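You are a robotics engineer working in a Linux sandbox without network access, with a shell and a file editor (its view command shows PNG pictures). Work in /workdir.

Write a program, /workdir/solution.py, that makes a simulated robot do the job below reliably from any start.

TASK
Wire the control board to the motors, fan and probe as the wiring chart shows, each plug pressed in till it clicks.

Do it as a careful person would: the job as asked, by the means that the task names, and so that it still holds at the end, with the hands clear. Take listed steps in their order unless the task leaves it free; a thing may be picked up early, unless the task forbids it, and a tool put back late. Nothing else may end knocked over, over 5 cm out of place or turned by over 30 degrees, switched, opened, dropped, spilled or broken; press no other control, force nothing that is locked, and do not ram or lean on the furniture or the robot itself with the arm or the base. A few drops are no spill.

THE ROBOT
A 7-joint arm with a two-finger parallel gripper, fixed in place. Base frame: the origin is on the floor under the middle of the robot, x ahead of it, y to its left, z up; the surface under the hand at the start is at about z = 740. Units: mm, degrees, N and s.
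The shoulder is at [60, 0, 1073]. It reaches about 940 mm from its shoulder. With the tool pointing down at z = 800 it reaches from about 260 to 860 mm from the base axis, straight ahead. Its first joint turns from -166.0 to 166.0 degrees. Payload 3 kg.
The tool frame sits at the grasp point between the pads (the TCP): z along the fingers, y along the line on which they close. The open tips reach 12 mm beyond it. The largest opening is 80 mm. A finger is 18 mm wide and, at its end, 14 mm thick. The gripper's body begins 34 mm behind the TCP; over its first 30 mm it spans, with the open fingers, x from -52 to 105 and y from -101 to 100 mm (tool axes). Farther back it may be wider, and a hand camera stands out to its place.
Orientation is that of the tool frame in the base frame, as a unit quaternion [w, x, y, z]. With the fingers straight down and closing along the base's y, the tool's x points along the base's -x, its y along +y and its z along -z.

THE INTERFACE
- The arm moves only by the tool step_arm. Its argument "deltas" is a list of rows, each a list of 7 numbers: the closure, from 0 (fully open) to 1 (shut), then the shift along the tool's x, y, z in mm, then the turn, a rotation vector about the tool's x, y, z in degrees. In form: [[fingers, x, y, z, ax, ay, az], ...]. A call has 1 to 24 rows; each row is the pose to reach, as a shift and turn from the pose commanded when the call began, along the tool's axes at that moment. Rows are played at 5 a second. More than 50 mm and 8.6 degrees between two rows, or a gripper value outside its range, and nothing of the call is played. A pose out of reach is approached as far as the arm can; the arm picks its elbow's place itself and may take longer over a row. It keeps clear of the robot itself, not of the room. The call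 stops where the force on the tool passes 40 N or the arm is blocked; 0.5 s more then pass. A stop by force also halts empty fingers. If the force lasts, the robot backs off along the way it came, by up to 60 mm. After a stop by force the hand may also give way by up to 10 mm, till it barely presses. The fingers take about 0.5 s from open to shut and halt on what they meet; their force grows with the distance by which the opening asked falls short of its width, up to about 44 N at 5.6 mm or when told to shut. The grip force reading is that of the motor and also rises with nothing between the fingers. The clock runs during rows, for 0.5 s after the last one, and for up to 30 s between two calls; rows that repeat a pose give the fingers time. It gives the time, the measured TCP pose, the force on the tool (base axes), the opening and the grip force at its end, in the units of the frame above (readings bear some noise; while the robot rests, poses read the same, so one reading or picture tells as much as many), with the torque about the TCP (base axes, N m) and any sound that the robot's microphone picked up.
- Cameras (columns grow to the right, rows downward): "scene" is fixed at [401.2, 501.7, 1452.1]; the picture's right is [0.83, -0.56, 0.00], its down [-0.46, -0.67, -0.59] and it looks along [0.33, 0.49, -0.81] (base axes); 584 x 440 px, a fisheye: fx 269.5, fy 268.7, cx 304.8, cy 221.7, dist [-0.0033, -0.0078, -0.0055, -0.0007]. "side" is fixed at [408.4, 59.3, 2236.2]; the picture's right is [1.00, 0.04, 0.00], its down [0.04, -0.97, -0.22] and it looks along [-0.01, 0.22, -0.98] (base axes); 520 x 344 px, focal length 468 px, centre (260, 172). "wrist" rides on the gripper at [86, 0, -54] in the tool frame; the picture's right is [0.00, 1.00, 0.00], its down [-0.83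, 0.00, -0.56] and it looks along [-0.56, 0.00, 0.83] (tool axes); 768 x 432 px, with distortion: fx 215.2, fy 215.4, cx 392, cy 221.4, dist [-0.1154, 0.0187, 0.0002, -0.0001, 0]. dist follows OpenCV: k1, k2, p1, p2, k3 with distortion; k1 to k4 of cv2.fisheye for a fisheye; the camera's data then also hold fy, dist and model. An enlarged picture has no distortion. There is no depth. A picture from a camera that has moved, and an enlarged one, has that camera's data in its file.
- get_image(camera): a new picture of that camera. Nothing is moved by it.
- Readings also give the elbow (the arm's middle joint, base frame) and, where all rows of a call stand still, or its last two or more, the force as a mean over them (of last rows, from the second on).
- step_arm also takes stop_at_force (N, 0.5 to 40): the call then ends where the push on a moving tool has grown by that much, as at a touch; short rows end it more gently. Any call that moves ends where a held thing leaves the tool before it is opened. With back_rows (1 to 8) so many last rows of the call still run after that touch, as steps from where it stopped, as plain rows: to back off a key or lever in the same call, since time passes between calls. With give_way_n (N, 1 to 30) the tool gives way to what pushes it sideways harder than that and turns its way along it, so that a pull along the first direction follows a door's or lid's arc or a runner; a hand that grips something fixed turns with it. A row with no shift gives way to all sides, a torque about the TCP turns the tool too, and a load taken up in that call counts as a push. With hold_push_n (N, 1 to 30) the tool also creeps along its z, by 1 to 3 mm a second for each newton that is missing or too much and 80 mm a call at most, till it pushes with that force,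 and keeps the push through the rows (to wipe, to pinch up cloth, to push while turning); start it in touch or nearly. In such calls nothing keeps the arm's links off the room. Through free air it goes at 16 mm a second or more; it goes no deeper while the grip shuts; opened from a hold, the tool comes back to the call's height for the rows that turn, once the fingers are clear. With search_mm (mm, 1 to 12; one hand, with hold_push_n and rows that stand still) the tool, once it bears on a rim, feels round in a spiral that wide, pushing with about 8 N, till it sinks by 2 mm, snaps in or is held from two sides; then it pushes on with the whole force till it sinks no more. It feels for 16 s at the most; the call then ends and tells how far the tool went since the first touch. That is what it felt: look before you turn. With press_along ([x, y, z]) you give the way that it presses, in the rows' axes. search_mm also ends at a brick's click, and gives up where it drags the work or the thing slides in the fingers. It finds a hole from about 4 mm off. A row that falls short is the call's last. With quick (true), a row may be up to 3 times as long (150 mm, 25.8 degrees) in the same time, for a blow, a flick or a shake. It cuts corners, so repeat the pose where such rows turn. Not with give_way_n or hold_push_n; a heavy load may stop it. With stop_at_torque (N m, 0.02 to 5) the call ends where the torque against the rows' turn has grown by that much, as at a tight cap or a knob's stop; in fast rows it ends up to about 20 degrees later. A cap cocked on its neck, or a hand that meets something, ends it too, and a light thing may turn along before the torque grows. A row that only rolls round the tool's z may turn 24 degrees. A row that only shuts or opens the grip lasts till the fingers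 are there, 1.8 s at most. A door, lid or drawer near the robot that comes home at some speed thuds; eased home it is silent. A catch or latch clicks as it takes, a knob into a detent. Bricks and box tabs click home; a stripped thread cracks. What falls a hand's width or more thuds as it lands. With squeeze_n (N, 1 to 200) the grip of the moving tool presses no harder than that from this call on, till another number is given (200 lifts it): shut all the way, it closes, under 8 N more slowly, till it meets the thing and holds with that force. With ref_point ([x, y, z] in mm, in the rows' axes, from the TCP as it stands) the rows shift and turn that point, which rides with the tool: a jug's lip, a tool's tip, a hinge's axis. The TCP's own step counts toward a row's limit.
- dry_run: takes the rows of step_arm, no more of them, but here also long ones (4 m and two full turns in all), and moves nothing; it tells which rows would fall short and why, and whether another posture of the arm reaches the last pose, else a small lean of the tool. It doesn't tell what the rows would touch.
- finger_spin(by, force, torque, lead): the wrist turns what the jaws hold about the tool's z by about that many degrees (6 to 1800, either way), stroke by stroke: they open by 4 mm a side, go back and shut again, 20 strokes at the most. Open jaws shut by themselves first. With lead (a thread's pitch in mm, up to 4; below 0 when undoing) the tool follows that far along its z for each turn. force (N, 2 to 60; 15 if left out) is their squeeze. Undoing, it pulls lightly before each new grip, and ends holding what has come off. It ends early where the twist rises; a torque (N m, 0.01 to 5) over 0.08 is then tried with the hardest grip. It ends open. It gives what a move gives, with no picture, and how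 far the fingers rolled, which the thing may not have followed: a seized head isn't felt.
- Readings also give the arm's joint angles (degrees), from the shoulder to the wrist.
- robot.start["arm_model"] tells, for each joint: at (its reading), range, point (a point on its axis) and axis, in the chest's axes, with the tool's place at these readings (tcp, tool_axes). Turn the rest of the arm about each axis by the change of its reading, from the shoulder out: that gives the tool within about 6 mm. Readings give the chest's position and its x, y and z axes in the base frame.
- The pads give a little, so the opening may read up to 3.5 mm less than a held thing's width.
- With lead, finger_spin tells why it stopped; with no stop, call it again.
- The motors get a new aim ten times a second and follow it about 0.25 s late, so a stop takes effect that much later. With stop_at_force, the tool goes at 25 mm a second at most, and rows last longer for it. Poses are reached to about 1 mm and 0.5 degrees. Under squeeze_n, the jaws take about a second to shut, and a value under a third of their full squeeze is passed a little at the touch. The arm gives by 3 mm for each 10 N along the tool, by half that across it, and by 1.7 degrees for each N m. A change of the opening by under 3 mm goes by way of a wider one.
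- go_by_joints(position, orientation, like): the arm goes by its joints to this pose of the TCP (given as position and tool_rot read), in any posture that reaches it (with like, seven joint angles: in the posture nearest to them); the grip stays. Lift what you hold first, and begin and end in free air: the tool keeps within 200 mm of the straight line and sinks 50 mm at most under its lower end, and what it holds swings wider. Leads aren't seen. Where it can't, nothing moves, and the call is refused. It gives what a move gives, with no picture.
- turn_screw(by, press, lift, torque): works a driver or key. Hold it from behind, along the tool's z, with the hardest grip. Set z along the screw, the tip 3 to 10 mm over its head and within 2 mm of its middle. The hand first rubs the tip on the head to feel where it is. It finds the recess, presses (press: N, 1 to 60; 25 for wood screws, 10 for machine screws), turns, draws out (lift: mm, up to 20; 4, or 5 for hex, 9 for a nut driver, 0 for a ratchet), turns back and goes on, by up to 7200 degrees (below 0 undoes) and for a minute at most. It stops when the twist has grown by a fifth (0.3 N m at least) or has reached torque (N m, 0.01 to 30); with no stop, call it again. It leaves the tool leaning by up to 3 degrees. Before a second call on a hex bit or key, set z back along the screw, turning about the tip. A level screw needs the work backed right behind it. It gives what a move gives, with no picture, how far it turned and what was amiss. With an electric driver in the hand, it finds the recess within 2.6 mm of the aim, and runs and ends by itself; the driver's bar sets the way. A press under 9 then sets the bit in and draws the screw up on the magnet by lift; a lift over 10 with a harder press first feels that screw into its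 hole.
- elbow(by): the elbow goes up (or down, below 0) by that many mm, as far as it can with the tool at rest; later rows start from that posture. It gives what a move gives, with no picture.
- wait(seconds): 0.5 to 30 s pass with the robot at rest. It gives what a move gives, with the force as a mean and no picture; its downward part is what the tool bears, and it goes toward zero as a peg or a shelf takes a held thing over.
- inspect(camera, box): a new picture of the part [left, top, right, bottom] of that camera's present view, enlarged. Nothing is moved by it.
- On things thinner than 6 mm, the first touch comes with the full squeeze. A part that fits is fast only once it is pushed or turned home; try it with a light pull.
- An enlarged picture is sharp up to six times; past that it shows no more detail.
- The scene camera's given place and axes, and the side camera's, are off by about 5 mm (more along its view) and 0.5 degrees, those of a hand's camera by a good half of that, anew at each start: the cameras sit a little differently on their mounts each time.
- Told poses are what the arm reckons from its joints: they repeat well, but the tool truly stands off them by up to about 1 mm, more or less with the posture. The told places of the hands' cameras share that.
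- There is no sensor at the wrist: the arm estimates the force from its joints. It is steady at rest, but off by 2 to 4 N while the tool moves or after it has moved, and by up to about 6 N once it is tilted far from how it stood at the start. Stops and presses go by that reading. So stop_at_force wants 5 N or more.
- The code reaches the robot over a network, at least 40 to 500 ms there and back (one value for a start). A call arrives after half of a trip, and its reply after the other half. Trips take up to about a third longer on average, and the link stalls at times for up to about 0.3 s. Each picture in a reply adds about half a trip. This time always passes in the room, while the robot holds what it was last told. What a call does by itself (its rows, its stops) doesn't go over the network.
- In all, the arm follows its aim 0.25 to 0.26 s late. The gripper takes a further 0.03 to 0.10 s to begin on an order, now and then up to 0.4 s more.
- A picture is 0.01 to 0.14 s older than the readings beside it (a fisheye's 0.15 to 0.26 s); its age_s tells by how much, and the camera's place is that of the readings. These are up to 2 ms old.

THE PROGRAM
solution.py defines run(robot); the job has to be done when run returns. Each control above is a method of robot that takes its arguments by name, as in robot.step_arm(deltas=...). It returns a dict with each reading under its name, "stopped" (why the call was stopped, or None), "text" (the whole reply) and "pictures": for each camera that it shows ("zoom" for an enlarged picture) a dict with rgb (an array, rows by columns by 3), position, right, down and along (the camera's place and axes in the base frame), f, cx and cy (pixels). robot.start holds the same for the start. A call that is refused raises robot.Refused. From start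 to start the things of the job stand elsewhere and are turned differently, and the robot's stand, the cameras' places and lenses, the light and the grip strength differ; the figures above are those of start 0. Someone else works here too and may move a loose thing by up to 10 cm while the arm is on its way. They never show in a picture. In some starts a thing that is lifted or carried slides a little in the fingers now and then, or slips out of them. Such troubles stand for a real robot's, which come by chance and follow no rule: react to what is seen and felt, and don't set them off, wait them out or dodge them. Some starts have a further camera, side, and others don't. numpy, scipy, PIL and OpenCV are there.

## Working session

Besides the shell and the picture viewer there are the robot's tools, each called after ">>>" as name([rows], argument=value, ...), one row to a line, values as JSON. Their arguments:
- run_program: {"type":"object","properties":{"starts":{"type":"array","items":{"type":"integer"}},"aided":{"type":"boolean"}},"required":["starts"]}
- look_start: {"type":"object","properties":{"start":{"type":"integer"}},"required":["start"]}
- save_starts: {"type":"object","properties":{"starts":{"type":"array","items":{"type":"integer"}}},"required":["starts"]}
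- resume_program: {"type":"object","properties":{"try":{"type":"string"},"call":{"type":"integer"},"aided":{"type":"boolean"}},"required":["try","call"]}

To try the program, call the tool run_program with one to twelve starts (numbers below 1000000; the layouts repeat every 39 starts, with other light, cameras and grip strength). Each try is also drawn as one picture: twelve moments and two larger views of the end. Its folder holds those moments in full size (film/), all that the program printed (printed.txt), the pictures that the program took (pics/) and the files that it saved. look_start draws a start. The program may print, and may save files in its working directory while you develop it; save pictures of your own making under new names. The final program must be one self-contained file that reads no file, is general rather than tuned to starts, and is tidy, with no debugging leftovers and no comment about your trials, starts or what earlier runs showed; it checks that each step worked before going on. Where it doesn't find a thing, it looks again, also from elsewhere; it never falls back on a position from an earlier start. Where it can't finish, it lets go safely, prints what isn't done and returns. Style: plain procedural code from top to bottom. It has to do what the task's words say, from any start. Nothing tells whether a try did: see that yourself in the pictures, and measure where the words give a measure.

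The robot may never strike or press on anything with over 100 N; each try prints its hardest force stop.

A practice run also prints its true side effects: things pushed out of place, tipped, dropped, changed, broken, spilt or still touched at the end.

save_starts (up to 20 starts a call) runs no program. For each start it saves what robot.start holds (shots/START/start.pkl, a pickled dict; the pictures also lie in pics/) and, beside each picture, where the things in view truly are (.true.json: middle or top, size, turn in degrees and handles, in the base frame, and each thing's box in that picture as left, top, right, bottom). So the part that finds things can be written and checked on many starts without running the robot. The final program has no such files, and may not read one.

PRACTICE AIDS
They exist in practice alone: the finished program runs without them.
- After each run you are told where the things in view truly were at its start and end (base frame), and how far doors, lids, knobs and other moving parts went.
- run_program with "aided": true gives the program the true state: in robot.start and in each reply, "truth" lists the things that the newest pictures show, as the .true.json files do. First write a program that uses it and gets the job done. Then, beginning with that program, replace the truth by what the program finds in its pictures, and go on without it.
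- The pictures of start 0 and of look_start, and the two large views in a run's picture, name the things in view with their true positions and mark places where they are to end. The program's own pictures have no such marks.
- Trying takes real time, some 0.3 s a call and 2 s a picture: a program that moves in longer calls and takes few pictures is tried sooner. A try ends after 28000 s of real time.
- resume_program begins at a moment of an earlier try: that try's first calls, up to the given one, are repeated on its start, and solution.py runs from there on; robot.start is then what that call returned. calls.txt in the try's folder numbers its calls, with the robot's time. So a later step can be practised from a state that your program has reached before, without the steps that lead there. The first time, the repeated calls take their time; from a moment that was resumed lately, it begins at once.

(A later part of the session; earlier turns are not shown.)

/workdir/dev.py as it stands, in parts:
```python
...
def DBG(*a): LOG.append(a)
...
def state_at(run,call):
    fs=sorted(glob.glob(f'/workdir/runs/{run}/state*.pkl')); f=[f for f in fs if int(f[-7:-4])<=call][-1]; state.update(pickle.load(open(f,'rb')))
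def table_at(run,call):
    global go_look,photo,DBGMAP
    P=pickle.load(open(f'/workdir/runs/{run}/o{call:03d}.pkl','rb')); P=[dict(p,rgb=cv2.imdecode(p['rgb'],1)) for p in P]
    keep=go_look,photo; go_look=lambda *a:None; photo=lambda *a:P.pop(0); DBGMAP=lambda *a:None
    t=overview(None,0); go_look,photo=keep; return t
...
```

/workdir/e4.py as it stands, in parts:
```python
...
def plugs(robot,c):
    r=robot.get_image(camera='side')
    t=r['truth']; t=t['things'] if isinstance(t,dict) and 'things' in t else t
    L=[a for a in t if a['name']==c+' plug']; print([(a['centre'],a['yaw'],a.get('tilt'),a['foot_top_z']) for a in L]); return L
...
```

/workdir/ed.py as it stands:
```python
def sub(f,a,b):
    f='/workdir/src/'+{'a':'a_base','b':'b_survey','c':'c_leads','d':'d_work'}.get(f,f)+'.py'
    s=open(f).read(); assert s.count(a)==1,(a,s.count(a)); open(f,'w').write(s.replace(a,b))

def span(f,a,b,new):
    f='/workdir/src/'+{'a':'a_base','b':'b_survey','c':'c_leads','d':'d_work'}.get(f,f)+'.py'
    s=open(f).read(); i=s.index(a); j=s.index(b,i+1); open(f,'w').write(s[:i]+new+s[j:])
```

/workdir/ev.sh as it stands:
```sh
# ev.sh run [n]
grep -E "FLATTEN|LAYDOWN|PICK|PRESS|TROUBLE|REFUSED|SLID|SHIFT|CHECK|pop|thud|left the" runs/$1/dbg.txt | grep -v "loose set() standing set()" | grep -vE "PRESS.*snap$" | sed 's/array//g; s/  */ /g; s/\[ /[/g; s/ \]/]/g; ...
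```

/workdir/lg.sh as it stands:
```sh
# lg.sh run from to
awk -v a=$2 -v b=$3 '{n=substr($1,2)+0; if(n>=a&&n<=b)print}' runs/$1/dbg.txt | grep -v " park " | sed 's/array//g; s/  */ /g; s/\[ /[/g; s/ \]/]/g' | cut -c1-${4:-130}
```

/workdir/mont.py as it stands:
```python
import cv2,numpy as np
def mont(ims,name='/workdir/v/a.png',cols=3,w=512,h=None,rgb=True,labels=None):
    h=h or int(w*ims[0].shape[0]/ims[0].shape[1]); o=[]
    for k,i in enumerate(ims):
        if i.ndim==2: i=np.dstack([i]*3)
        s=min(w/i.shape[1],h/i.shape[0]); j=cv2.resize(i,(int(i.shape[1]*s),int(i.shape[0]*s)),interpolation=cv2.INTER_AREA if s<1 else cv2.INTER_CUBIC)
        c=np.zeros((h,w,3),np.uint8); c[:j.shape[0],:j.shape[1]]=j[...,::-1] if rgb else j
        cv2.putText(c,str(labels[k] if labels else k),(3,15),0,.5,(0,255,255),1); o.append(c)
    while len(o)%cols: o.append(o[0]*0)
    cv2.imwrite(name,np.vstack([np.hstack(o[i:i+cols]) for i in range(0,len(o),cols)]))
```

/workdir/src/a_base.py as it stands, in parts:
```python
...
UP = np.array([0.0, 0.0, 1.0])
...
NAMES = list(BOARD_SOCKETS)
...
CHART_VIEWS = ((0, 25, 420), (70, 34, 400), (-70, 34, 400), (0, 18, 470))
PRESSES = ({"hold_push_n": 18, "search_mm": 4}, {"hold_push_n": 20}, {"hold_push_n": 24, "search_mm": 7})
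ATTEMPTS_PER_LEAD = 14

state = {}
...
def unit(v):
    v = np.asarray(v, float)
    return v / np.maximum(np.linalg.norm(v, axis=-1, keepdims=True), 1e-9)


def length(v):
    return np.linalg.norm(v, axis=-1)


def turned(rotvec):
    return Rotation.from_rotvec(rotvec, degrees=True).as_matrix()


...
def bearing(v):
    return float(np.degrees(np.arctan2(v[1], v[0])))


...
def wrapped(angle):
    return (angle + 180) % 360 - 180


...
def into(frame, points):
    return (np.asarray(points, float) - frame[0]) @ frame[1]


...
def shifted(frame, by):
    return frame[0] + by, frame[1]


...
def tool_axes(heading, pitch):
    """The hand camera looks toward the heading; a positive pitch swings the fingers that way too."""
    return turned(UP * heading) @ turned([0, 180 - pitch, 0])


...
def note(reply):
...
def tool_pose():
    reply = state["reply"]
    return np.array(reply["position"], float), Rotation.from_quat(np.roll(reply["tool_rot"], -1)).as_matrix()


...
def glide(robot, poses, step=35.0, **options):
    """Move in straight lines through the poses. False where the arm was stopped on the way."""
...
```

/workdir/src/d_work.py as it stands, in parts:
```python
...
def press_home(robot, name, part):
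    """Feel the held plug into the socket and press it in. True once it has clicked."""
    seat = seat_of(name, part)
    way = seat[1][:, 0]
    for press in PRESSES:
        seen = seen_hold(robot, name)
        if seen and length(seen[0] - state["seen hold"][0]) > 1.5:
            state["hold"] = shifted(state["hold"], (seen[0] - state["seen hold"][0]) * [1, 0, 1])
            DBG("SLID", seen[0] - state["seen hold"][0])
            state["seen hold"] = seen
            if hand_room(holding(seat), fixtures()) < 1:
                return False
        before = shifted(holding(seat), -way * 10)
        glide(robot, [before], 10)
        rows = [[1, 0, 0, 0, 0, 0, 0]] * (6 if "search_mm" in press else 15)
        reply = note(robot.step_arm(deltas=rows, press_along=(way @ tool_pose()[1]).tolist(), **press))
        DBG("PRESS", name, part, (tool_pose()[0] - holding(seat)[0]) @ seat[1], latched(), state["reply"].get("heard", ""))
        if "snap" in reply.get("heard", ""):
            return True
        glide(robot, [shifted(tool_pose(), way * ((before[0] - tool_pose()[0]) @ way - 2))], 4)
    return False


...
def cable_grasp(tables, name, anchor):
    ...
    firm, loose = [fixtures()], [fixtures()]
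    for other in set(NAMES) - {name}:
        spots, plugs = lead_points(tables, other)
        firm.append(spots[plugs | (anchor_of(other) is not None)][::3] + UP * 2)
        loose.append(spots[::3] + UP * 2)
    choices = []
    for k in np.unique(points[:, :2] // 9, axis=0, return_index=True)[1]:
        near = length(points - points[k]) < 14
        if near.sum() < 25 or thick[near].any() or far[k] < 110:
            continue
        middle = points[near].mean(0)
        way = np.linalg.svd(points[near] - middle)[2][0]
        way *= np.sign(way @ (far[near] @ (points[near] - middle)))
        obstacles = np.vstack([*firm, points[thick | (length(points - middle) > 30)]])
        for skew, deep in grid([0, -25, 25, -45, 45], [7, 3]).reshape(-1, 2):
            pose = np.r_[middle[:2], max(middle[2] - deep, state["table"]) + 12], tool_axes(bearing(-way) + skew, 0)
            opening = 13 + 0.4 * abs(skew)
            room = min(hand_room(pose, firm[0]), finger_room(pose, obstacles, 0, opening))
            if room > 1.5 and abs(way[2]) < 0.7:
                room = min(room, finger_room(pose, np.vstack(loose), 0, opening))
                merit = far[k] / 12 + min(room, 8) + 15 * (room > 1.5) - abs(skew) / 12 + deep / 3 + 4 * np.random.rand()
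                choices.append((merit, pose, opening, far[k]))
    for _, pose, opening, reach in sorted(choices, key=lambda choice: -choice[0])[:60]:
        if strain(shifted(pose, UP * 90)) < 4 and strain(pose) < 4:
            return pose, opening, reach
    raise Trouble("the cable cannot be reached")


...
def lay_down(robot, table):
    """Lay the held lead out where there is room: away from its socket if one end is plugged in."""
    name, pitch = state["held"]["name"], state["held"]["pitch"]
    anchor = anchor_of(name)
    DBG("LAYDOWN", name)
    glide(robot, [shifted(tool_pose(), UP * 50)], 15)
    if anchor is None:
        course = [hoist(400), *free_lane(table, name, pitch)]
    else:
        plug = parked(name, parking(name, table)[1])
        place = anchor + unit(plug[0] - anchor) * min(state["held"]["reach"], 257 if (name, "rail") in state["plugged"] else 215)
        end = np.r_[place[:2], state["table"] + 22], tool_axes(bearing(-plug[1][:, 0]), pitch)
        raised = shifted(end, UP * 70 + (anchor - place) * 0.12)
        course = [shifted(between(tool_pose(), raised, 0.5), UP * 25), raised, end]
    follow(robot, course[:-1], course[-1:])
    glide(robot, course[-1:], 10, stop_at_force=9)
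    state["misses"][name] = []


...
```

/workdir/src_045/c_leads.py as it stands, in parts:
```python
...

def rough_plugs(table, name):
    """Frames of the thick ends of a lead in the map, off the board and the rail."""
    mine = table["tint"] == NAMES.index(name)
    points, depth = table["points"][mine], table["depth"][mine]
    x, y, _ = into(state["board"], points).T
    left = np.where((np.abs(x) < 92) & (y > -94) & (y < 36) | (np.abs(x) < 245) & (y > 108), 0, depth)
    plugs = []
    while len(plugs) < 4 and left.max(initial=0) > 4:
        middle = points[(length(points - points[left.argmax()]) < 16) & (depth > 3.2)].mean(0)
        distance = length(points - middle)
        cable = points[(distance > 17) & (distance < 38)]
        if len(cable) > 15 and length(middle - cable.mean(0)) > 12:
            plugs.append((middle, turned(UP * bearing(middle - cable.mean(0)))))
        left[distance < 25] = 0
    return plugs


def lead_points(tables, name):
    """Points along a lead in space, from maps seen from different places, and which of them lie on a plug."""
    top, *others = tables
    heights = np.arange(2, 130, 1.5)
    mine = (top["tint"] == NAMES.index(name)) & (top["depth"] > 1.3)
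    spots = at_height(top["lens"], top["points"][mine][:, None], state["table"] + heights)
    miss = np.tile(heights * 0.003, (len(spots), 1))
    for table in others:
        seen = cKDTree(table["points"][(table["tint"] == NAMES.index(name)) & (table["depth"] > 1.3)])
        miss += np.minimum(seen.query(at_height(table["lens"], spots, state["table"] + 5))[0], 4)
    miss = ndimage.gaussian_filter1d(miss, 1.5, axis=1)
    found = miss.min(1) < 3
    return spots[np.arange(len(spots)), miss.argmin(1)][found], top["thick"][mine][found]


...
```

View /workdir/v/a.png

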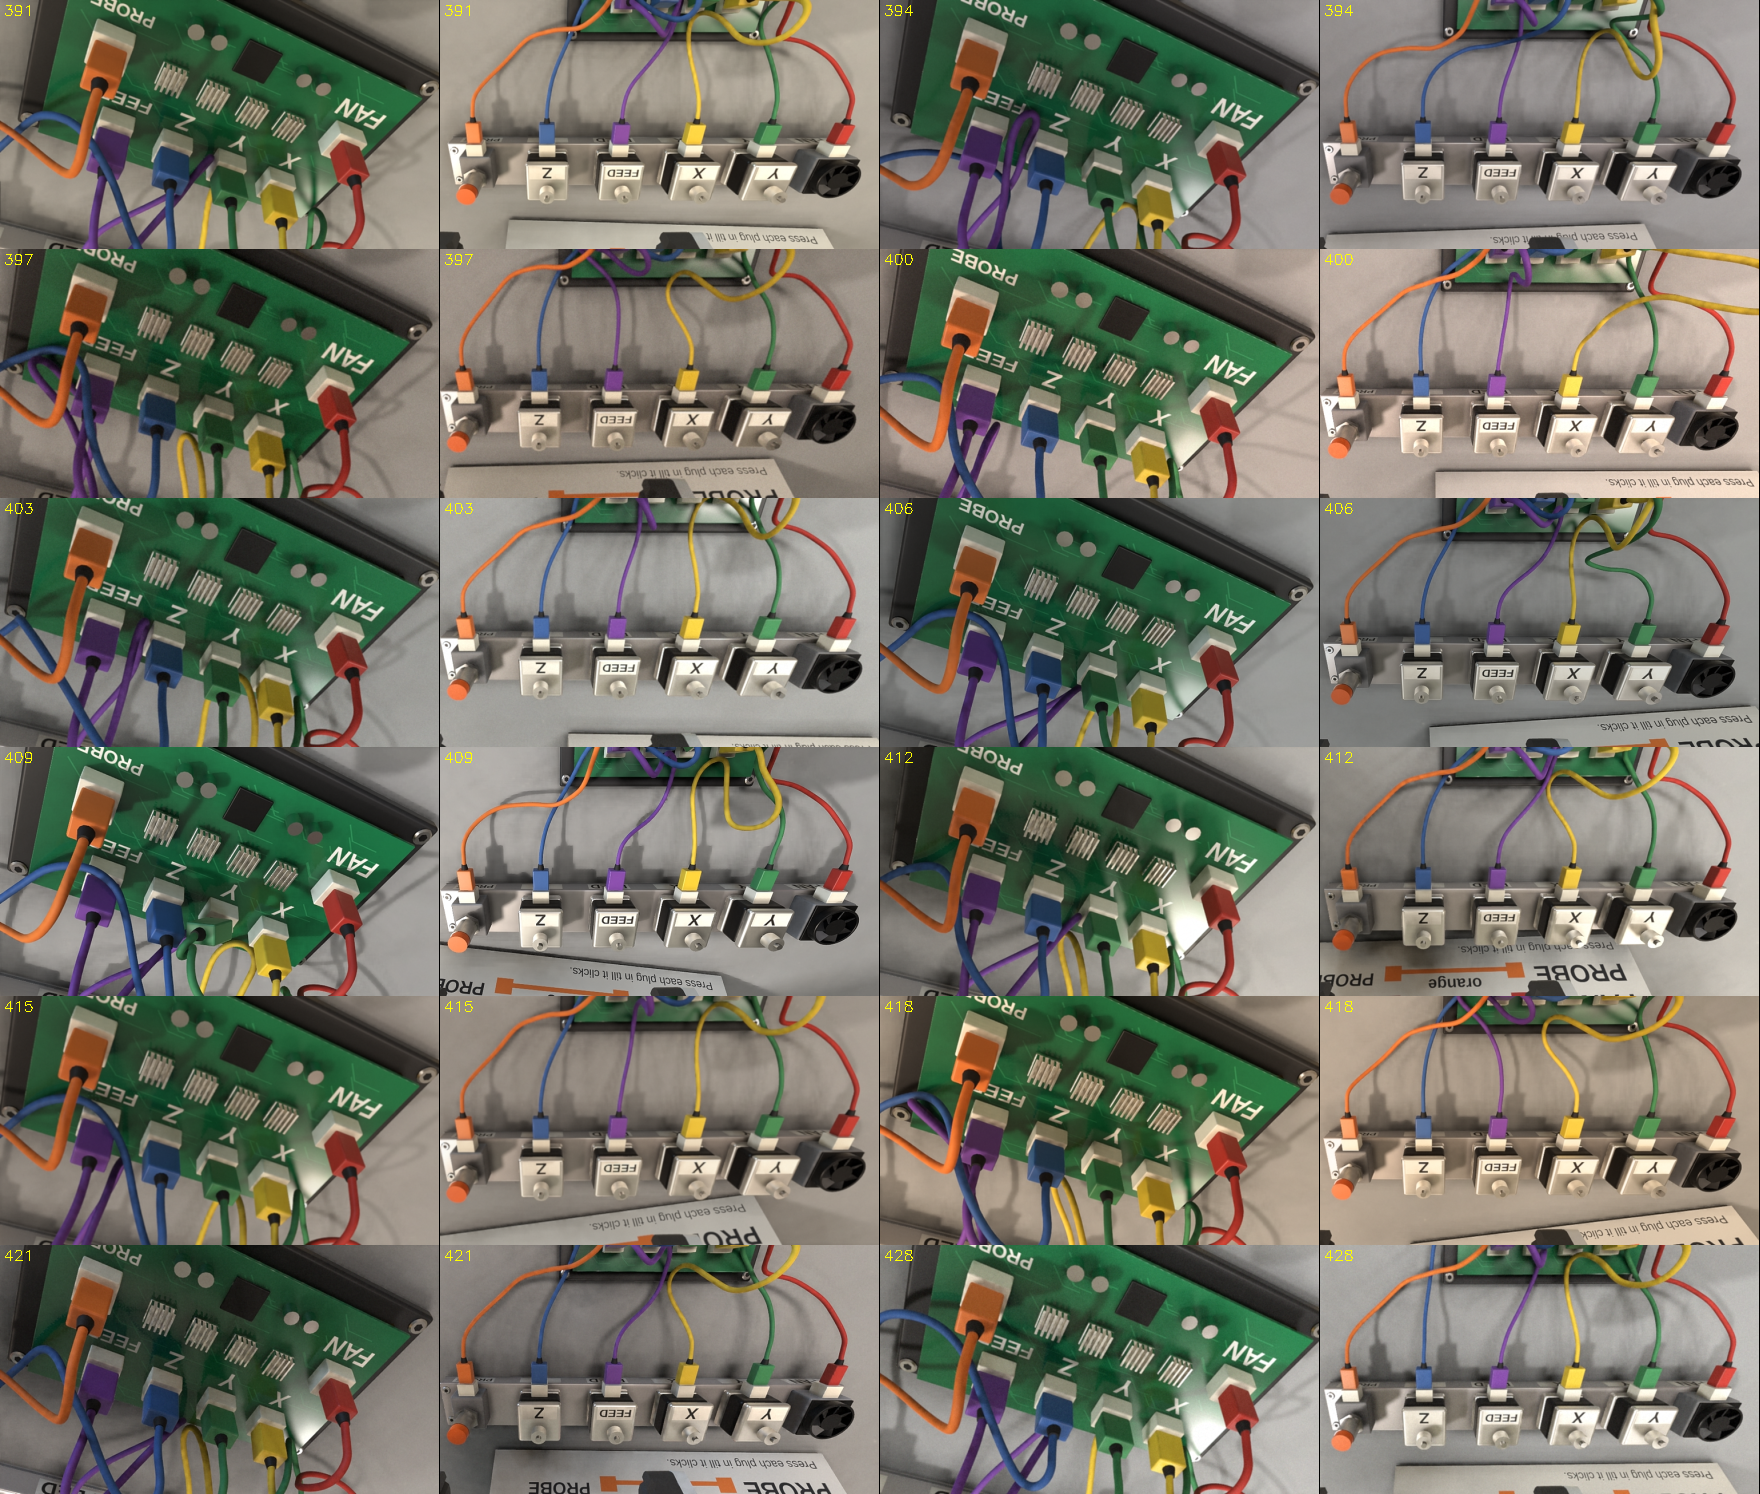

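```bash
cd /workdir && cat src/dbg.py src/devrun.py; ls runs | tail -8; for r in 048_start409 048_start428; do grep -n "edgewise" runs/$r/dbg.txt | head; done
```

```text
import pickle
CALLS=[0]; LIMIT=[800]; PICS=[]
def DBG(*a):
    with np.printoptions(precision=1,suppress=True,linewidth=200), open('dbg.txt','a') as f:
        print(f"[{CALLS[0]} {state['reply'].get('clock')}]",*[round(float(x),2) if isinstance(x,(float,np.floating)) else x for x in a],file=f)
def DBGREPLY(r):
    x={k:v for k,v in r.items() if k not in ('stopped','text','clock','position','tool_rot','wrist_force','mean force','moment','gripper_width','gripper_force','joint angles','elbow',"joints allow a turn about the tool's z of",'chest position','chest axes','pictures','truth')}
    DBG('   .',into(state['board'],r['position'])+[0,0,28] if 'board' in state else '','F',np.array(r['wrist_force']),'w',r['gripper_width'],np.round(r['joint angles']).astype(int),*(['STOP',r['stopped']] if r['stopped'] else []),*(['EXTRA',x] if x else []))
def DBGPIC(robot,tag):
    for cam in ('scene','wrist'):
        cv2.imwrite(f's{CALLS[0]:03d}_{tag}.jpg',robot.get_image(camera=cam)['pictures'][cam]['rgb'][...,::-1])
def DBGMAP(im,pictures):
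    cv2.imwrite(f'm{CALLS[0]:03d}.jpg',np.ascontiguousarray(im.swapaxes(0,1)[::-1,:,::-1]))
    pickle.dump([dict(p,rgb=cv2.imencode('.png',p['rgb'])[1]) for p in pictures],open(f'o{CALLS[0]:03d}.pkl','wb'))
def DBGKEEP(tag,p,*more):
    pickle.dump((tag,dict(p,rgb=cv2.imencode('.png',p['rgb'])[1]),more),open(f'k{CALLS[0]:03d}_{tag}.pkl','wb'))
def DBGSTATE():
    DBG('STATE'); pickle.dump({k:v for k,v in state.items()},open(f'state{CALLS[0]:03d}.pkl','wb'))
class Limit(BaseException): pass
class DBGRobot:
    def __init__(s,r): s.r=r; s.start=r.start; s.Refused=r.Refused
    def __getattr__(s,n):
        def f(**k):
            CALLS[0]+=1; s.n=s.__dict__.get('n',0)+1
            if s.n>LIMIT[0]: raise Limit
            return getattr(s.r,n)(**k)
        return f



_run=run
def run(robot):
    try: _run(robot)
    except Limit: print('call limit',len(state['plugged']))
046_start409
046_start412
046_start415
046_start418
046_start421
046_start428
048_start409
048_start428
488:[338 536.2] SHIFT edgewise Y
438:[320 481.3] SHIFT edgewise Y
```

```bash
cd /workdir && sh lg.sh 048_start409 338 362 170; echo; sh lg.sh 048_start428 320 344 170; ls runs/048_start409 | grep -E "^(k3[3-6]|s3[3-6]|m3[3-7])"; ls runs/048_start409/film
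```

```text
[338 536.2] . [-14.4 -30. 219.7] F [0.3 0.4 -0.5] w 79.6 [-15 61 87 110 -49 92 44] EXTRA {'stops so far': '2, the hardest at 40 N'}
[338 536.2] SHIFT edgewise Y
[338 536.2] plan 17.09 1 5
[339 538.3] . [-14.4 -29.7 219.8] F [-0.3 0.1 -1.] w 79.6 [2 25 56 113 -16 74 21] EXTRA {'stops so far': '2, the hardest at 40 N'}
[340 540.2] . [-13.8 -29.9 220.5] F [0.4 -0.6 -0.6] w 79.6 [35 15 20 114 -2 71 10] EXTRA {'stops so far': '2, the hardest at 40 N'}
[341 542.2] . [-14.3 -29.8 219.5] F [-0.2 -0.1 0.5] w 79.6 [71 16 -19 114 8 72 3] EXTRA {'stops so far': '2, the hardest at 40 N'}
[342 544.2] . [-14.8 -29.7 219.9] F [-0.5 0.4 -1.1] w 79.6 [106 26 -58 112 23 76 -8] EXTRA {'stops so far': '2, the hardest at 40 N'}
[343 547.8] . [-23.6 -0.1 139.7] F [0.3 1.6 0.5] w 79.6 [124 53 -63 116 4 54 107] EXTRA {'stops so far': '2, the hardest at 40 N'}
[344 549.3] . [-23.5 -0.1 139.7] F [0.8 1.4 0.4] w 24.1 [124 52 -63 116 5 54 107] EXTRA {'stops so far': '2, the hardest at 40 N'}
[345 553.2] . [-23.7 0.7 49.3] F [0.8 0.6 3.8] w 24.1 [122 65 -58 112 16 49 105] EXTRA {'stops so far': '2, the hardest at 40 N'}
[346 554.5] . [-23.3 -0.2 49.6] F [1.1 0. 3.] w 9.2 [122 65 -58 112 16 49 105] EXTRA {'stops so far': '2, the hardest at 40 N'}
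[346 554.5] SHIFT width 10.1
[347 556.2] . [-23.1 0.3 63.4] F [1.3 1. 0.3] w 9.2 [122 64 -59 113 16 50 105] EXTRA {'heard': 'pop', 'stops so far': '2, the hardest at 40 N'}
[348 557.1] . [-23.3 0.5 59.2] F [0.6 1.5 2.5] w 9.2 [122 64 -59 113 16 50 105] EXTRA {'stops so far': '2, the hardest at 40 N'}
[349 560.8] . [-23.7 0.5 48.8] F [0.4 -4.5 20.8] w 9.1 [121 65 -58 112 16 50 106] EXTRA {'heard': 'snap', 'stops so far': '2, the hardest at 40 N'}
[349 560.8] PRESS Y board [0.7 -0.4 -0.5] 8 snap
[350 561.9] . [-24.5 0.3 44.6] F [-0.7 0.2 5.8] w 9.9 [121 65 -58 112 16 48 106] EXTRA {'stops so far': '2, the hardest at 40 N'}
[351 563.0] . [-24.5 0.3 44.6] F [-0.2 0.5 6.2] w 9.4 [121 65 -58 112 16 49 106] EXTRA {'stops so far': '2, the hardest at 40 N'}
[352 565.3] . [-24.6 0.4 44.6] F [-0.9 1.4 3.1] w 9.4 [121 65 -58 112 16 49 106] STOP stopped in row 8: the force on the tool changed by as much as was asked; the command
[352 565.3] FLUSH Y board [4.9 -1.2 -0.4] 8 
[353 566.5] . [-22.9 0.1 43.8] F [0.3 1. 1.7] w 14.4 [121 65 -58 112 16 49 106] EXTRA {'stops so far': '2, the hardest at 40 N'}
[354 567.8] . [-29.8 0.1 80.9] F [1.4 0.6 0.2] w 14.3 [124 62 -61 113 14 52 105] EXTRA {'stops so far': '2, the hardest at 40 N'}
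[355 568.9] . [-30.3 0.7 111.1] F [1.3 1. 0.5] w 14.3 [125 59 -64 114 13 54 104] EXTRA {'heard': 'pop', 'stops so far': '2, the hardest at 40 N'}
[355 568.9] plan 1.69 1 1
[356 571.0] . [-22.3 -0.1 220.2] F [0. 0.8 -1.9] w 14.3 [114 23 -67 123 50 58 62] EXTRA {'stops so far': '2, the hardest at 40 N'}
[357 572.5] . [-22.5 0. 219.9] F [0. 0. -0.8] w 80.0 [114 23 -67 123 50 58 62] EXTRA {'stops so far': '2, the hardest at 40 N'}
[357 572.5] SHIFT done 7
[357 572.5] STATE
[357 572.5] plan 1.82 1 1
[358 576.3] . [15.6 -49.2 151.2] F [-0.2 2.1 0.9] w 80.0 [100 11 -45 144 40 17 -51] EXTRA {'stops so far': '2, the hardest at 40 N'}
[359 576.3] check X board 1.0 1.0 False
[359 576.3] check Y board 0.0 0.47 False
[359 576.3] check Z board 1.0 0.99 False
[359 576.3] check FEED board 1.0 0.77 False
[359 576.3] check FAN board 0.0 0.0 False
[359 576.3] check PROBE board 0.0 0.0 False
[359 576.3] plan 1.62 1 1
[360 580.2] . [-16. -48.9 151.1] F [0.6 1.1 1.4] w 80.0 [72 8 -17 143 -21 18 55] EXTRA {'stops so far': '2, the hardest at 40 N'}
[361 580.2] check X board 1.0 1.0 False
[361 580.2] check Y board 0.0 0.4 False
[361 580.2] check Z board 1.0 1.0 False
[361 580.2] check FEED board 1.0 0.92 False
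[361 580.2] check FAN board 0.0 0.0 False
[361 580.2] check PROBE board 0.0 0.0 False
[361 580.2] plan 0.98 1 1
[362 583.2] . [-100.2 104.5 206.3] F [0.2 0.4 0.4] w 80.0 [54 34 6 87 -2 67 16] EXTRA {'stops so far': '2, the hardest at 40 N'}

[320 481.3] . [-15.1 -29.9 219.5] F [-0.9 1. 0.6] w 80.0 [-68 68 94 123 -52 94 53] EXTRA {'stops so far': '2, the hardest at 40 N'}
[320 481.3] SHIFT edgewise Y
[320 481.3] plan 8.62 1 1
[321 488.2] . [-23.2 0.4 139.7] F [-0.7 1.8 0.7] w 80.0 [-42 60 78 121 -82 109 -198] EXTRA {'stops so far': '2, the hardest at 40 N'}
[322 489.6] . [-23.2 0.4 139.7] F [-1. 1.9 0.9] w 23.8 [-42 60 78 121 -82 109 -198] EXTRA {'stops so far': '2, the hardest at 40 N'}
[323 493.4] . [-23.4 -0.8 49.8] F [-1. 1.8 0.9] w 23.8 [-36 67 68 119 -89 104 -194] EXTRA {'stops so far': '2, the hardest at 40 N'}
[324 494.6] . [-23.4 -0.7 49.9] F [0.3 2.2 0.6] w 9.0 [-36 67 68 119 -90 104 -194] EXTRA {'stops so far': '2, the hardest at 40 N'}
[324 494.6] SHIFT width 9.9
[325 496.2] . [-23.4 0.5 62.8] F [-0.5 1.5 -0.8] w 9.0 [-38 66 70 119 -88 105 -195] EXTRA {'heard': 'pop', 'stops so far': '2, the hardest at 40 N'}
[326 497.0] . [-23.3 0.3 60.] F [-0.7 1.8 -0.1] w 9.0 [-37 66 69 119 -89 105 -195] EXTRA {'stops so far': '2, the hardest at 40 N'}
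[327 500.6] . [-24.2 -0. 48.7] F [-3.3 1.8 21.1] w 9.0 [-36 67 68 118 -89 105 -194] EXTRA {'heard': 'snap', 'stops so far': '2, the hardest at 40 N'}
[327 500.6] PRESS Y board [0.9 -0.8 0.] 8 snap
[328 501.6] . [-24. -0. 43.8] F [-0.4 3.8 5.2] w 10.0 [-36 67 68 118 -90 104 -194] EXTRA {'stops so far': '2, the hardest at 40 N'}
[329 502.6] . [-24. -0. 43.7] F [-0.8 4.1 5.9] w 9.2 [-36 67 68 118 -90 104 -194] EXTRA {'stops so far': '2, the hardest at 40 N'}
[330 504.6] . [-24.1 -0. 43.7] F [-1.1 1.2 2.6] w 9.2 [-36 67 67 118 -89 104 -194] STOP stopped in row 7: the force on the tool changed by as much as was asked; the comma
[330 504.6] FLUSH Y board [5.9 -0.7 0.] 8 
[331 505.9] . [-24.1 -0. 43.7] F [-0.6 1.7 1.4] w 14.2 [-36 67 67 118 -89 104 -194] EXTRA {'stops so far': '2, the hardest at 40 N'}
[332 507.1] . [-31.2 -0.6 81.] F [-1. 2.4 0.6] w 14.2 [-37 64 71 119 -86 106 -195] EXTRA {'stops so far': '2, the hardest at 40 N'}
[333 508.1] . [-30.6 0.1 110.2] F [-1. 2.7 1.8] w 14.2 [-39 62 74 120 -84 107 -196] EXTRA {'heard': 'pop', 'stops so far': '2, the hardest at 40 N'}
[333 508.1] plan 8.74 1 1
[334 516.0] . [-23.8 -0.2 220.5] F [-0.2 0.7 0.9] w 14.2 [-85 23 92 139 -4 39 100] EXTRA {'stops so far': '2, the hardest at 40 N'}
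[335 517.4] . [-23.9 -0.1 219.8] F [-0.3 0.1 0.7] w 80.0 [-85 23 92 140 -4 39 100] EXTRA {'stops so far': '2, the hardest at 40 N'}
[335 517.4] SHIFT done 7
[335 517.4] STATE
[335 517.4] plan 2.38 1 1
[336 520.1] . [16.3 -49.6 151.2] F [0.8 -0.3 0.] w 80.0 [-91 51 87 151 -81 43 34] EXTRA {'stops so far': '2, the hardest at 40 N'}
[337 520.1] check X board 1.0 1.0 False
[337 520.1] check Y board 0.0 0.11 False
[337 520.1] check Z board 1.0 0.98 False
[337 520.1] check FEED board 1.0 1.0 False
[337 520.1] check FAN board 0.0 0.0 False
[337 520.1] check PROBE board 0.0 0.0 False
[337 520.1] plan 2.26 1 1
[338 522.8] . [-16.2 -49.6 151.1] F [0.2 0.5 0.2] w 80.0 [-80 35 89 149 -76 44 94] EXTRA {'stops so far': '2, the hardest at 40 N'}
[339 522.8] check X board 1.0 1.0 False
[339 522.8] check Y board 0.0 0.21 False
[339 522.8] check Z board 1.0 0.97 False
[339 522.8] check FEED board 1.0 1.0 False
[339 522.8] check FAN board 0.0 0.0 False
[339 522.8] check PROBE board 0.0 0.0 False
[339 522.8] plan 1.58 1 1
[340 525.4] . [-100.9 102.8 206.5] F [-0.6 1.1 1.3] w 80.0 [-30 35 54 104 -28 65 35] EXTRA {'stops so far': '2, the hardest at 40 N'}
[341 525.4] check X rail 1.0 1.0 False
[341 525.4] check Y rail 1.0 1.0 False
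[341 525.4] check Z rail 1.0 1.0 False
[341 525.4] check FEED rail 1.0 1.0 False
[341 525.4] check FAN rail 0.0 0.0 False
[341 525.4] check PROBE rail 0.0 0.0 False
[341 525.4] plan 0.83 1 1
[342 527.6] . [99.7 104. 206.7] F [-1.6 1.6 0.4] w 80.0 [-27 21 27 111 -11 59 5] EXTRA {'stops so far': '2, the hardest at 40 N'}
[343 527.6] check X rail 1.0 1.0 False
[343 527.6] check Y rail 1.0 1.0 False
[343 527.6] check Z rail 1.0 1.0 False
[343 527.6] check FEED rail 1.0 1.0 False
[343 527.6] check FAN rail 0.0 0.0 False
[343 527.6] check PROBE rail 0.0 0.0 False
[343 527.6] CHECK loose {('Y', 'board')} standing set()
[343 527.6] CHECK kept 7 7 set()
[343 527.6] plan 0.7 1 1
[344 529.8] . [-0.6 57. 338.9] F [-0.6 2.1 0.1] w 80.0 [-2 14 10 96 1 93 9] EXTRA {'stops so far': '2, the hardest at 40 N'}
k359_check.pkl
k361_check.pkl
k363_check.pkl
k365_check.pkl
m368.jpg
m371.jpg
m374.jpg
m377.jpg
00_0s.png
01_58s.png
02_95s.png
03_153s.png
04_231s.png
05_321s.png
06_496s.png
07_615s.png
08_670s.png
09_725s.png
10_794s.png
11_968s.png
```

```bash
cd /workdir && sh ev.sh 048_start428 200 120 | tail -32; ls runs/048_start428 | grep -E "^(m|o)[0-9]" | tail -50 | tr '\n' ' '
```

```text
[527 777] LAYDOWN Y
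[544 801] CHECK kept 7 7 set
[547 803] PICK Y board [] 0
[556 814] SHIFT Y [-208 -11 32] 122 13
[561 824] LAYDOWN Y
[578 848] CHECK kept 7 7 set
[581 850] PICK Y board [] 0
[590 859] SHIFT Y [-207 -11 34] 121 13
[595 869] LAYDOWN Y
[612 895] CHECK kept 7 7 set
[615 897] PICK Y board [] 0
[624 907] SHIFT Y [-206 -10 32] 119 13
[629 917] LAYDOWN Y
[646 943] CHECK kept 7 7 set
[649 946] PICK Y board [] 0
[658 955] SHIFT Y [-209 -10 32] 125 13
[663 965] LAYDOWN Y
[680 990] CHECK kept 7 7 set
[683 993] PICK Y board [] 0
[692 1002] SHIFT Y [-206 -12 32] 123 13
[697 1012] LAYDOWN Y
[714 1037] CHECK kept 7 7 set
[717 1039] PICK Y board [] 0
[726 1048] SHIFT Y [-200 -19 12] 102 13
[730 1058] TROUBLE something is in the fingers' way
[745 1077] CHECK kept 7 7 set
[748 1079] PICK FAN rail [[375 15] -98 [114 59] 77] 4
[778 1127] PICK FAN board [[-289 -122] 127] 2
[805 1165]  [-58 -53 54] F [2 -0 1] w 15 [-69 66 67 154 -151 63 109] STOP stopped in row 3: the held thing left the tool
[811 1172] PICK PROBE rail [[-392 43] 97 [-128 81] -79] 4
[841 1225] PICK PROBE board [[342 -70] -104] 2
[879 1279] CHECK kept 11 11 set
o352.pkl o355.pkl o380.pkl o383.pkl o386.pkl o389.pkl o414.pkl o417.pkl o420.pkl o423.pkl o448.pkl o451.pkl o454.pkl o457.pkl o479.pkl o482.pkl o485.pkl o488.pkl o513.pkl o516.pkl o519.pkl o522.pkl o547.pkl o550.pkl o553.pkl o556.pkl o581.pkl o584.pkl o587.pkl o590.pkl o615.pkl o618.pkl o621.pkl o624.pkl o649.pkl o652.pkl o655.pkl o658.pkl o683.pkl o686.pkl o689.pkl o692.pkl o717.pkl o720.pkl o723.pkl o726.pkl o748.pkl o778.pkl o811.pkl o841.pkl 
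```

```bash
cd /workdir && cat > t50.py <<'E'
import glob,re
for f in sorted(glob.glob('runs/*/dbg.txt')):
    L=open(f).read().split('\n')
    for i,l in enumerate(L):
        if ' PRESS ' in l and 'board' in l:
            m=re.search(r' w ([0-9.]+) ',L[i-1])
            if m and float(m.group(1))<9.6:
                pops=[x.split(']')[0] for x in L[i:i+14] if 'pop' in x]
                print(f.split('/')[1],re.sub(' +',' ',l)[:70],m.group(1),pops)
E
python t50.py | tail -40
```

```text
022_start107 [73 119.7] PRESS FEED board [-1.1 -3.5 23.8]  8.6 []
022_start107 [76 128.1] PRESS FEED board [-9.3 -5.2 0.4]  8.6 []
022_start107 [216 335.7] PRESS FEED board [ 1.6 1.8 -0.4] snap 8.6 []
022_start40 [103 160.8] PRESS FEED board [-9.1 -1.9 20.7]  9.0 []
022_start40 [106 173.6] PRESS FEED board [ 0.4 -6.3 18.2]  9.0 []
022_start53 [109 193.5] PRESS FEED board [-21.9 -3.6 19.7]  9.2 []
022_start53 [112 204.0] PRESS FEED board [ 0. -12.4 14.7]  9.2 []
022_start53 [160 302.2] PRESS FEED board [ 1.1 -4.6 23.4]  9.2 []
022_start53 [163 322.9] PRESS FEED board [-8.9 -2. 12.2]  9.2 []
022_start53 [210 412.2] PRESS FEED board [-16.8 -1.3 34. ]  9.2 []
022_start53 [213 433.7] PRESS FEED board [-12.5 0.8 30.1]  9.2 []
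022_start53 [260 532.4] PRESS FEED board [ 1.6 -5.2 18.3]  9.2 []
022_start53 [263 539.3] PRESS FEED board [-6.8 -1.7 4.2]  9.2 []
022_start53 [310 634.1] PRESS FEED board [-0.9 -2.5 28.3]  9.2 []
022_start53 [313 639.3] PRESS FEED board [-9.7 -0.2 11.2]  9.2 []
022_start53 [360 728.3] PRESS FEED board [-15.3 1. 28.7]  9.2 []
022_start53 [363 734.8] PRESS FEED board [-13.6 -1.4 25. ]  9.2 []
022_start53 [410 826.0] PRESS FEED board [-18.1 -2.7 24.5]  9.2 []
022_start53 [413 830.6] PRESS FEED board [-16.1 -4. 19.8]  9.2 []
022_start74 [120 184.2] PRESS X board [-8.1 -0.4 0.1]  8.6 []
022_start74 [123 187.5] PRESS X board [-17.5 -2.6 1. ]  8.6 []
022_start74 [170 263.8] PRESS X board [ 1.8 3.1 12.6]  9.0 []
022_start74 [173 279.4] PRESS X board [-1.2 3.1 -0.6] snap 9.0 []
023_start114 [780 1086.9] PRESS PROBE board [ 0.6 0.8 -0.1] snap 8.9 []
023_start20 [217 323.7] PRESS Z board [-1.7 1. 0.4] snap 8.9 []
023_start53 [344 638.8] PRESS Y board [ 0.2 1.2 -0.2] snap 8.8 []
024_start127 [423 782.0] PRESS PROBE board [ 0.4 1.5 -0.5] snap 9.1 []
041_start270 [533 884.1] PRESS FAN board [ 1.4 -1.5 -0.1] snap 8.8 []
048_start409 [349 560.8] PRESS Y board [ 0.7 -0.4 -0.5] 8 snap 9.1 ['[355 568.9']
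048_start428 [327 500.6] PRESS Y board [ 0.9 -0.8 0. ] 8 snap 9.0 ['[333 508.1']
```

```bash
cd /workdir && cat > t51.py <<'E'
from dev import *
ims=[];lab=[]
for run,cs in (('048_start428',(346,380,414,448,479,547)),('048_start409',(368,))):
  for c in cs:
    im=cv2.imread(f'runs/{run}/m{c:03d}.jpg')[60:400,280:700]
    ims.append(im); lab.append(f'{run[-3:]} {c}')
mont(ims,cols=4,w=440,rgb=False,labels=lab)
E
python t51.py; sh ev.sh 048_start428 200 120 | tail -56 | head -26
```

```text
[343 527] CHECK loose {'Y' 'board'} standing set
[343 527] CHECK kept 7 7 set
[346 529] PICK Y board [] 0
[355 540] SHIFT Y [-79 -61 46] -179 13
[360 549] LAYDOWN Y
[377 576] CHECK kept 7 7 set
[380 578] PICK Y board [[-176 -34] -157] 0
[389 587] SHIFT Y [-215 -18 33] 124 13
[394 597] LAYDOWN Y
[411 623] CHECK kept 7 7 set
[414 626] PICK Y board [[-170  -14] -126] 0
[423 635] SHIFT Y [-211 -11 31] 108 13
[428 645] LAYDOWN Y
[445 670] CHECK kept 7 7 set
[448 672] PICK Y board [] 0
[457 681] SHIFT Y [-199 -14 11] 92 13
[461 691] TROUBLE something is in the fingers' way
[476 710] CHECK kept 7 7 set
[479 712] PICK Y board [[-161 -27] -142] 0
[488 720] SHIFT Y [-199 -22 34] 128 13
[493 731] LAYDOWN Y
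[510 755] CHECK kept 7 7 set
[513 758] PICK Y board [] 0
[522 766] SHIFT Y [-208 -9 32] 116 13
[527 777] LAYDOWN Y
[544 801] CHECK kept 7 7 set
```

View /workdir/v/a.png

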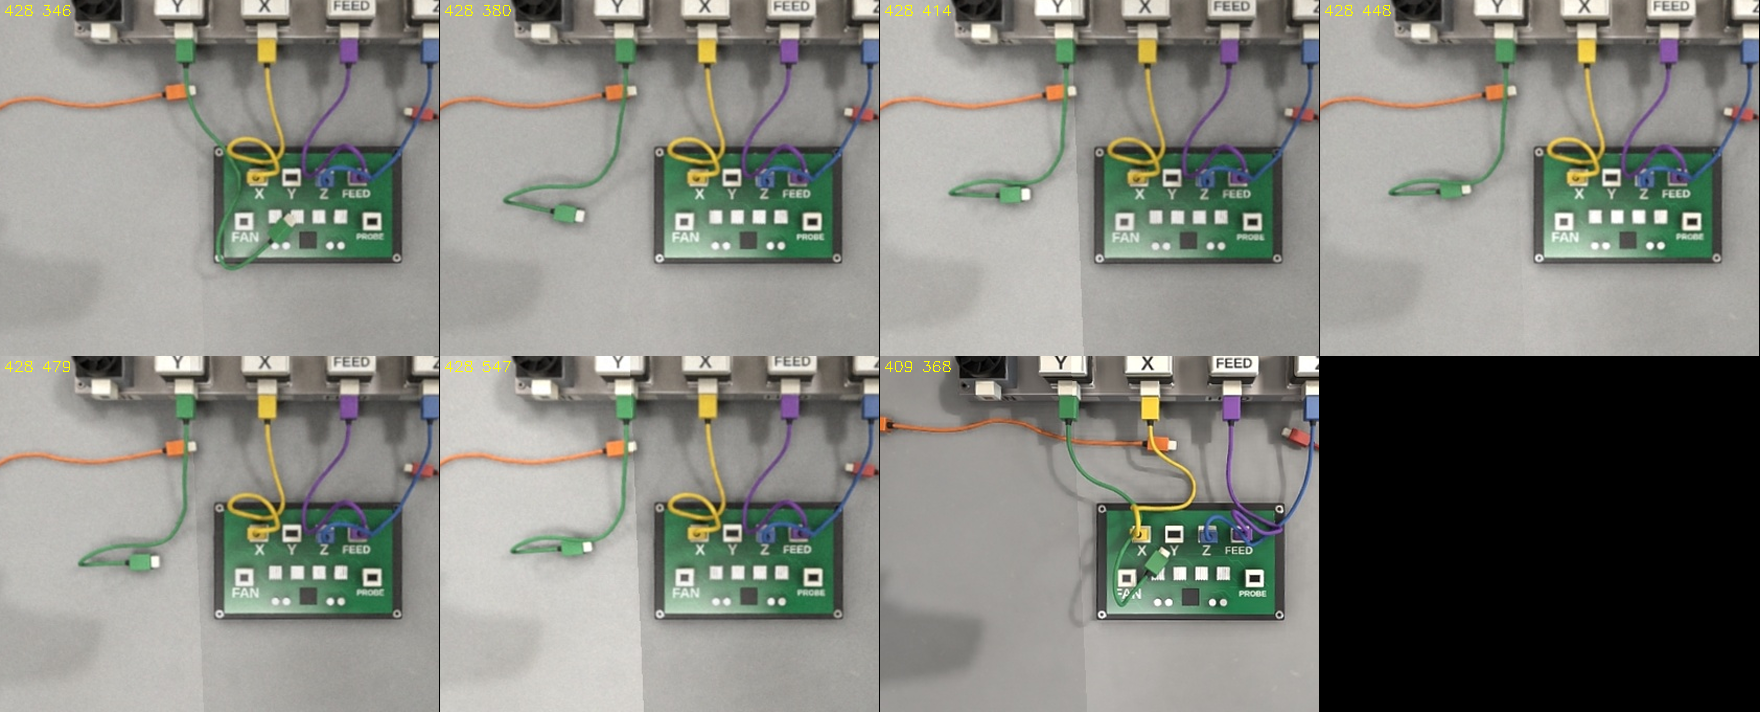

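```bash
cd /workdir && cp -r src src_048 && cat > e10.py <<'E'
from ed import *
sub('c','''        cable = points[(distance > 17) & (distance < 38)]
        if len(cable) > 15 and length(middle - cable.mean(0)) > 12:
            plugs.append((middle, turned(UP * bearing(middle - cable.mean(0)))))
''','''        ways = unit(middle - points[(distance > 17) & (distance < 38)])
        if len(ways) > 15:
            likeness = ways @ ways[(ways @ ways.T > 0.985).sum(1).argmax()]
            if (likeness < -0.8).sum() < 15:
                plugs.append((middle, turned(UP * bearing(ways[likeness > 0.9].mean(0)))))
''')
sub('a','''PRESSES = ({"hold_push_n": 18, "search_mm": 4}, {"hold_push_n": 20}, {"hold_push_n": 24, "search_mm": 7})
''','''PRESSES = ((18, 4), (20, 0), (24, 7))
''')
sub('d','for press in PRESSES:','for force, search in PRESSES:')
span('d','        rows = [[1, 0, 0, 0, 0, 0, 0]] * (6 if','        DBG("PRESS"','''        if search:
            note(robot.step_arm(deltas=[[1, 0, 0, 0, 0, 0, 0]] * 6, press_along=(way @ tool_pose()[1]).tolist(),
                                hold_push_n=force, search_mm=search))
        else:
            glide(robot, [shifted(before, way * 20)], 1, stop_at_force=force)
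''')
sub('d','if "snap" in reply.get("heard", ""):','if "snap" in state["reply"].get("heard", ""):')
sub('d','or far[k] < 110:','or far[k] < 60:')
sub('d','''                merit = far[k] / 12 + min(room, 8) + 15 * (room > 1.5) - abs(skew) / 12 + deep / 3 + 4 * np.random.rand()
                choices.append((merit, pose, opening, far[k]))
''','''                merit = far[k] / 12 + 30 * (far[k] > 110) + min(room, 8) + 15 * (room > 1.5) - abs(skew) / 12 + deep / 3
                choices.append((merit + 4 * np.random.rand(), pose, opening, far[k]))
''')
E
python e10.py && cat > t52.py <<'E'
from dev import *
import dev,re
new=rough_plugs
src=open('src_048/c_leads.py').read(); i=src.index('def rough_plugs'); j=src.index('def lead_points'); G=dict(dev.__dict__); exec(src[i:j],G); old=G['rough_plugs']
D=[];ims=[];lab=[]
for run in sorted(glob.glob('runs/04[1-8]*')):
    run=run[5:]
    for f in sorted(glob.glob(f'runs/{run}/o*.pkl'))[::3]:
        c=int(f[-7:-4])
        try: state_at(run,c); t=table_at(run,c)
        except Exception as e: continue
        for n in NAMES:
            if (n,'board') in state['plugged']: continue
            a,b=old(t,n),new(t,n)
            for p in a:
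                m=[q for q in b if length(q[0]-p[0])<1]
                d=abs(wrapped(bearing(m[0][1][:,0])-bearing(p[1][:,0]))) if m else -1
                D.append(d)
                if d<0 or d>8: lab.append((run,c,n,round(d),into(state['board'],p[0])[:2]))
            for q in b:
                if not [p for p in a if length(q[0]-p[0])<1]: D.append(-2); lab.append((run,c,n,-2,into(state['board'],q[0])[:2]))
D=np.array(D); print(len(D),(D==-1).sum(),(D==-2).sum(),np.percentile(D[D>=0],[50,90,99]))
for run,c,n,d,p in lab[:40]:
    im=cv2.copyMakeBorder(cv2.imread(f'runs/{run}/m{c:03d}.jpg'),60,60,60,60,0); x,y=int(p[0]+575+60),int(229-p[1]+60); ims.append(im[y-55:y+55,x-55:x+55])
mont(ims,cols=8,w=200,rgb=False,labels=[f'{r[-3:]} {c} {n} {d}' for r,c,n,d,p in lab[:40]])
E
timeout 550 python t52.py
```

```text
610 6 0 [0.09 0.31 1.85]
```

View /workdir/v/a.png

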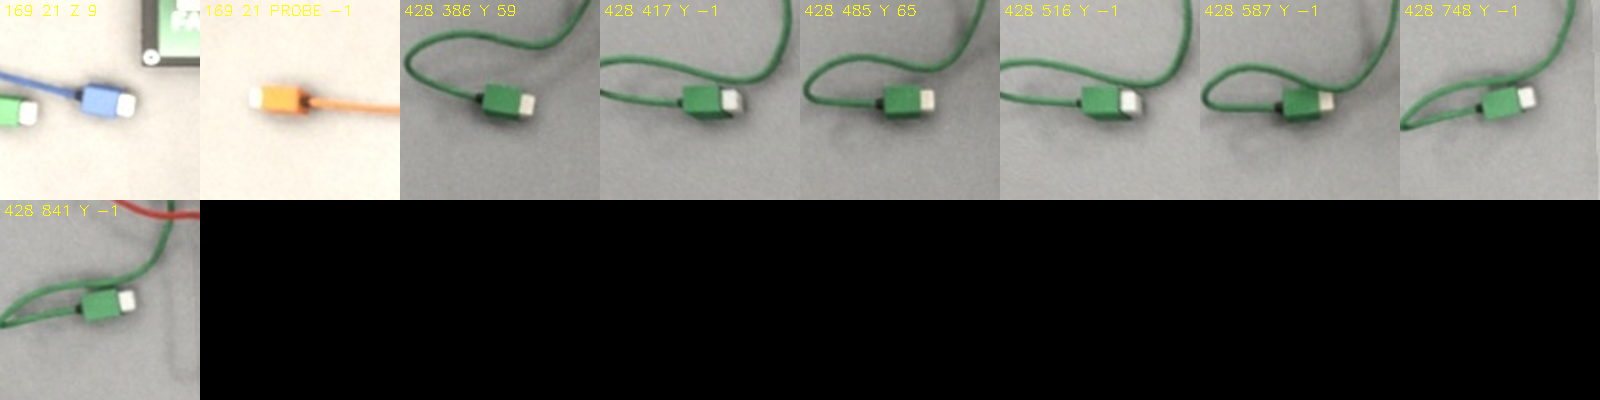

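```bash
cd /workdir && cat > e10.py <<'E'
from ed import *
sub('c','if (likeness < -0.8).sum() < 15:','if (likeness > 0.9).sum() > 2 * (likeness < -0.9).sum():')
sub('d','''    """Lay the held lead out where there is room: away from its socket if one end is plugged in."""
    name, pitch = state["held"]["name"], state["held"]["pitch"]
''','''    """Lay the held lead out where there is room: away from its socket if one end is plugged in. A pinched cable is
    turned this way and that as the attempts go on, so that its loose end does not always fall alike."""
    name, pitch, reach = (state["held"][key] for key in ("name", "pitch", "reach"))
''')
sub('d','''min(state["held"]["reach"], 257 if (name, "rail") in state["plugged"] else 215)
        end = np.r_[place[:2], state["table"] + 22], tool_axes(bearing(-plug[1][:, 0]), pitch)
''','''min(reach, 257 if (name, "rail") in state["plugged"] else 215)
        swivel = (0, 70, -70)[max(state["attempts"][name] - 3, 0) % 3] * (reach < 215)
        end = np.r_[place[:2], state["table"] + 22], tool_axes(bearing(-plug[1][:, 0]) + swivel, pitch)
''')
E
python e10.py && timeout 550 python t52.py
```

```text
612 3 2 [0.09 0.33 2.3 ]
```

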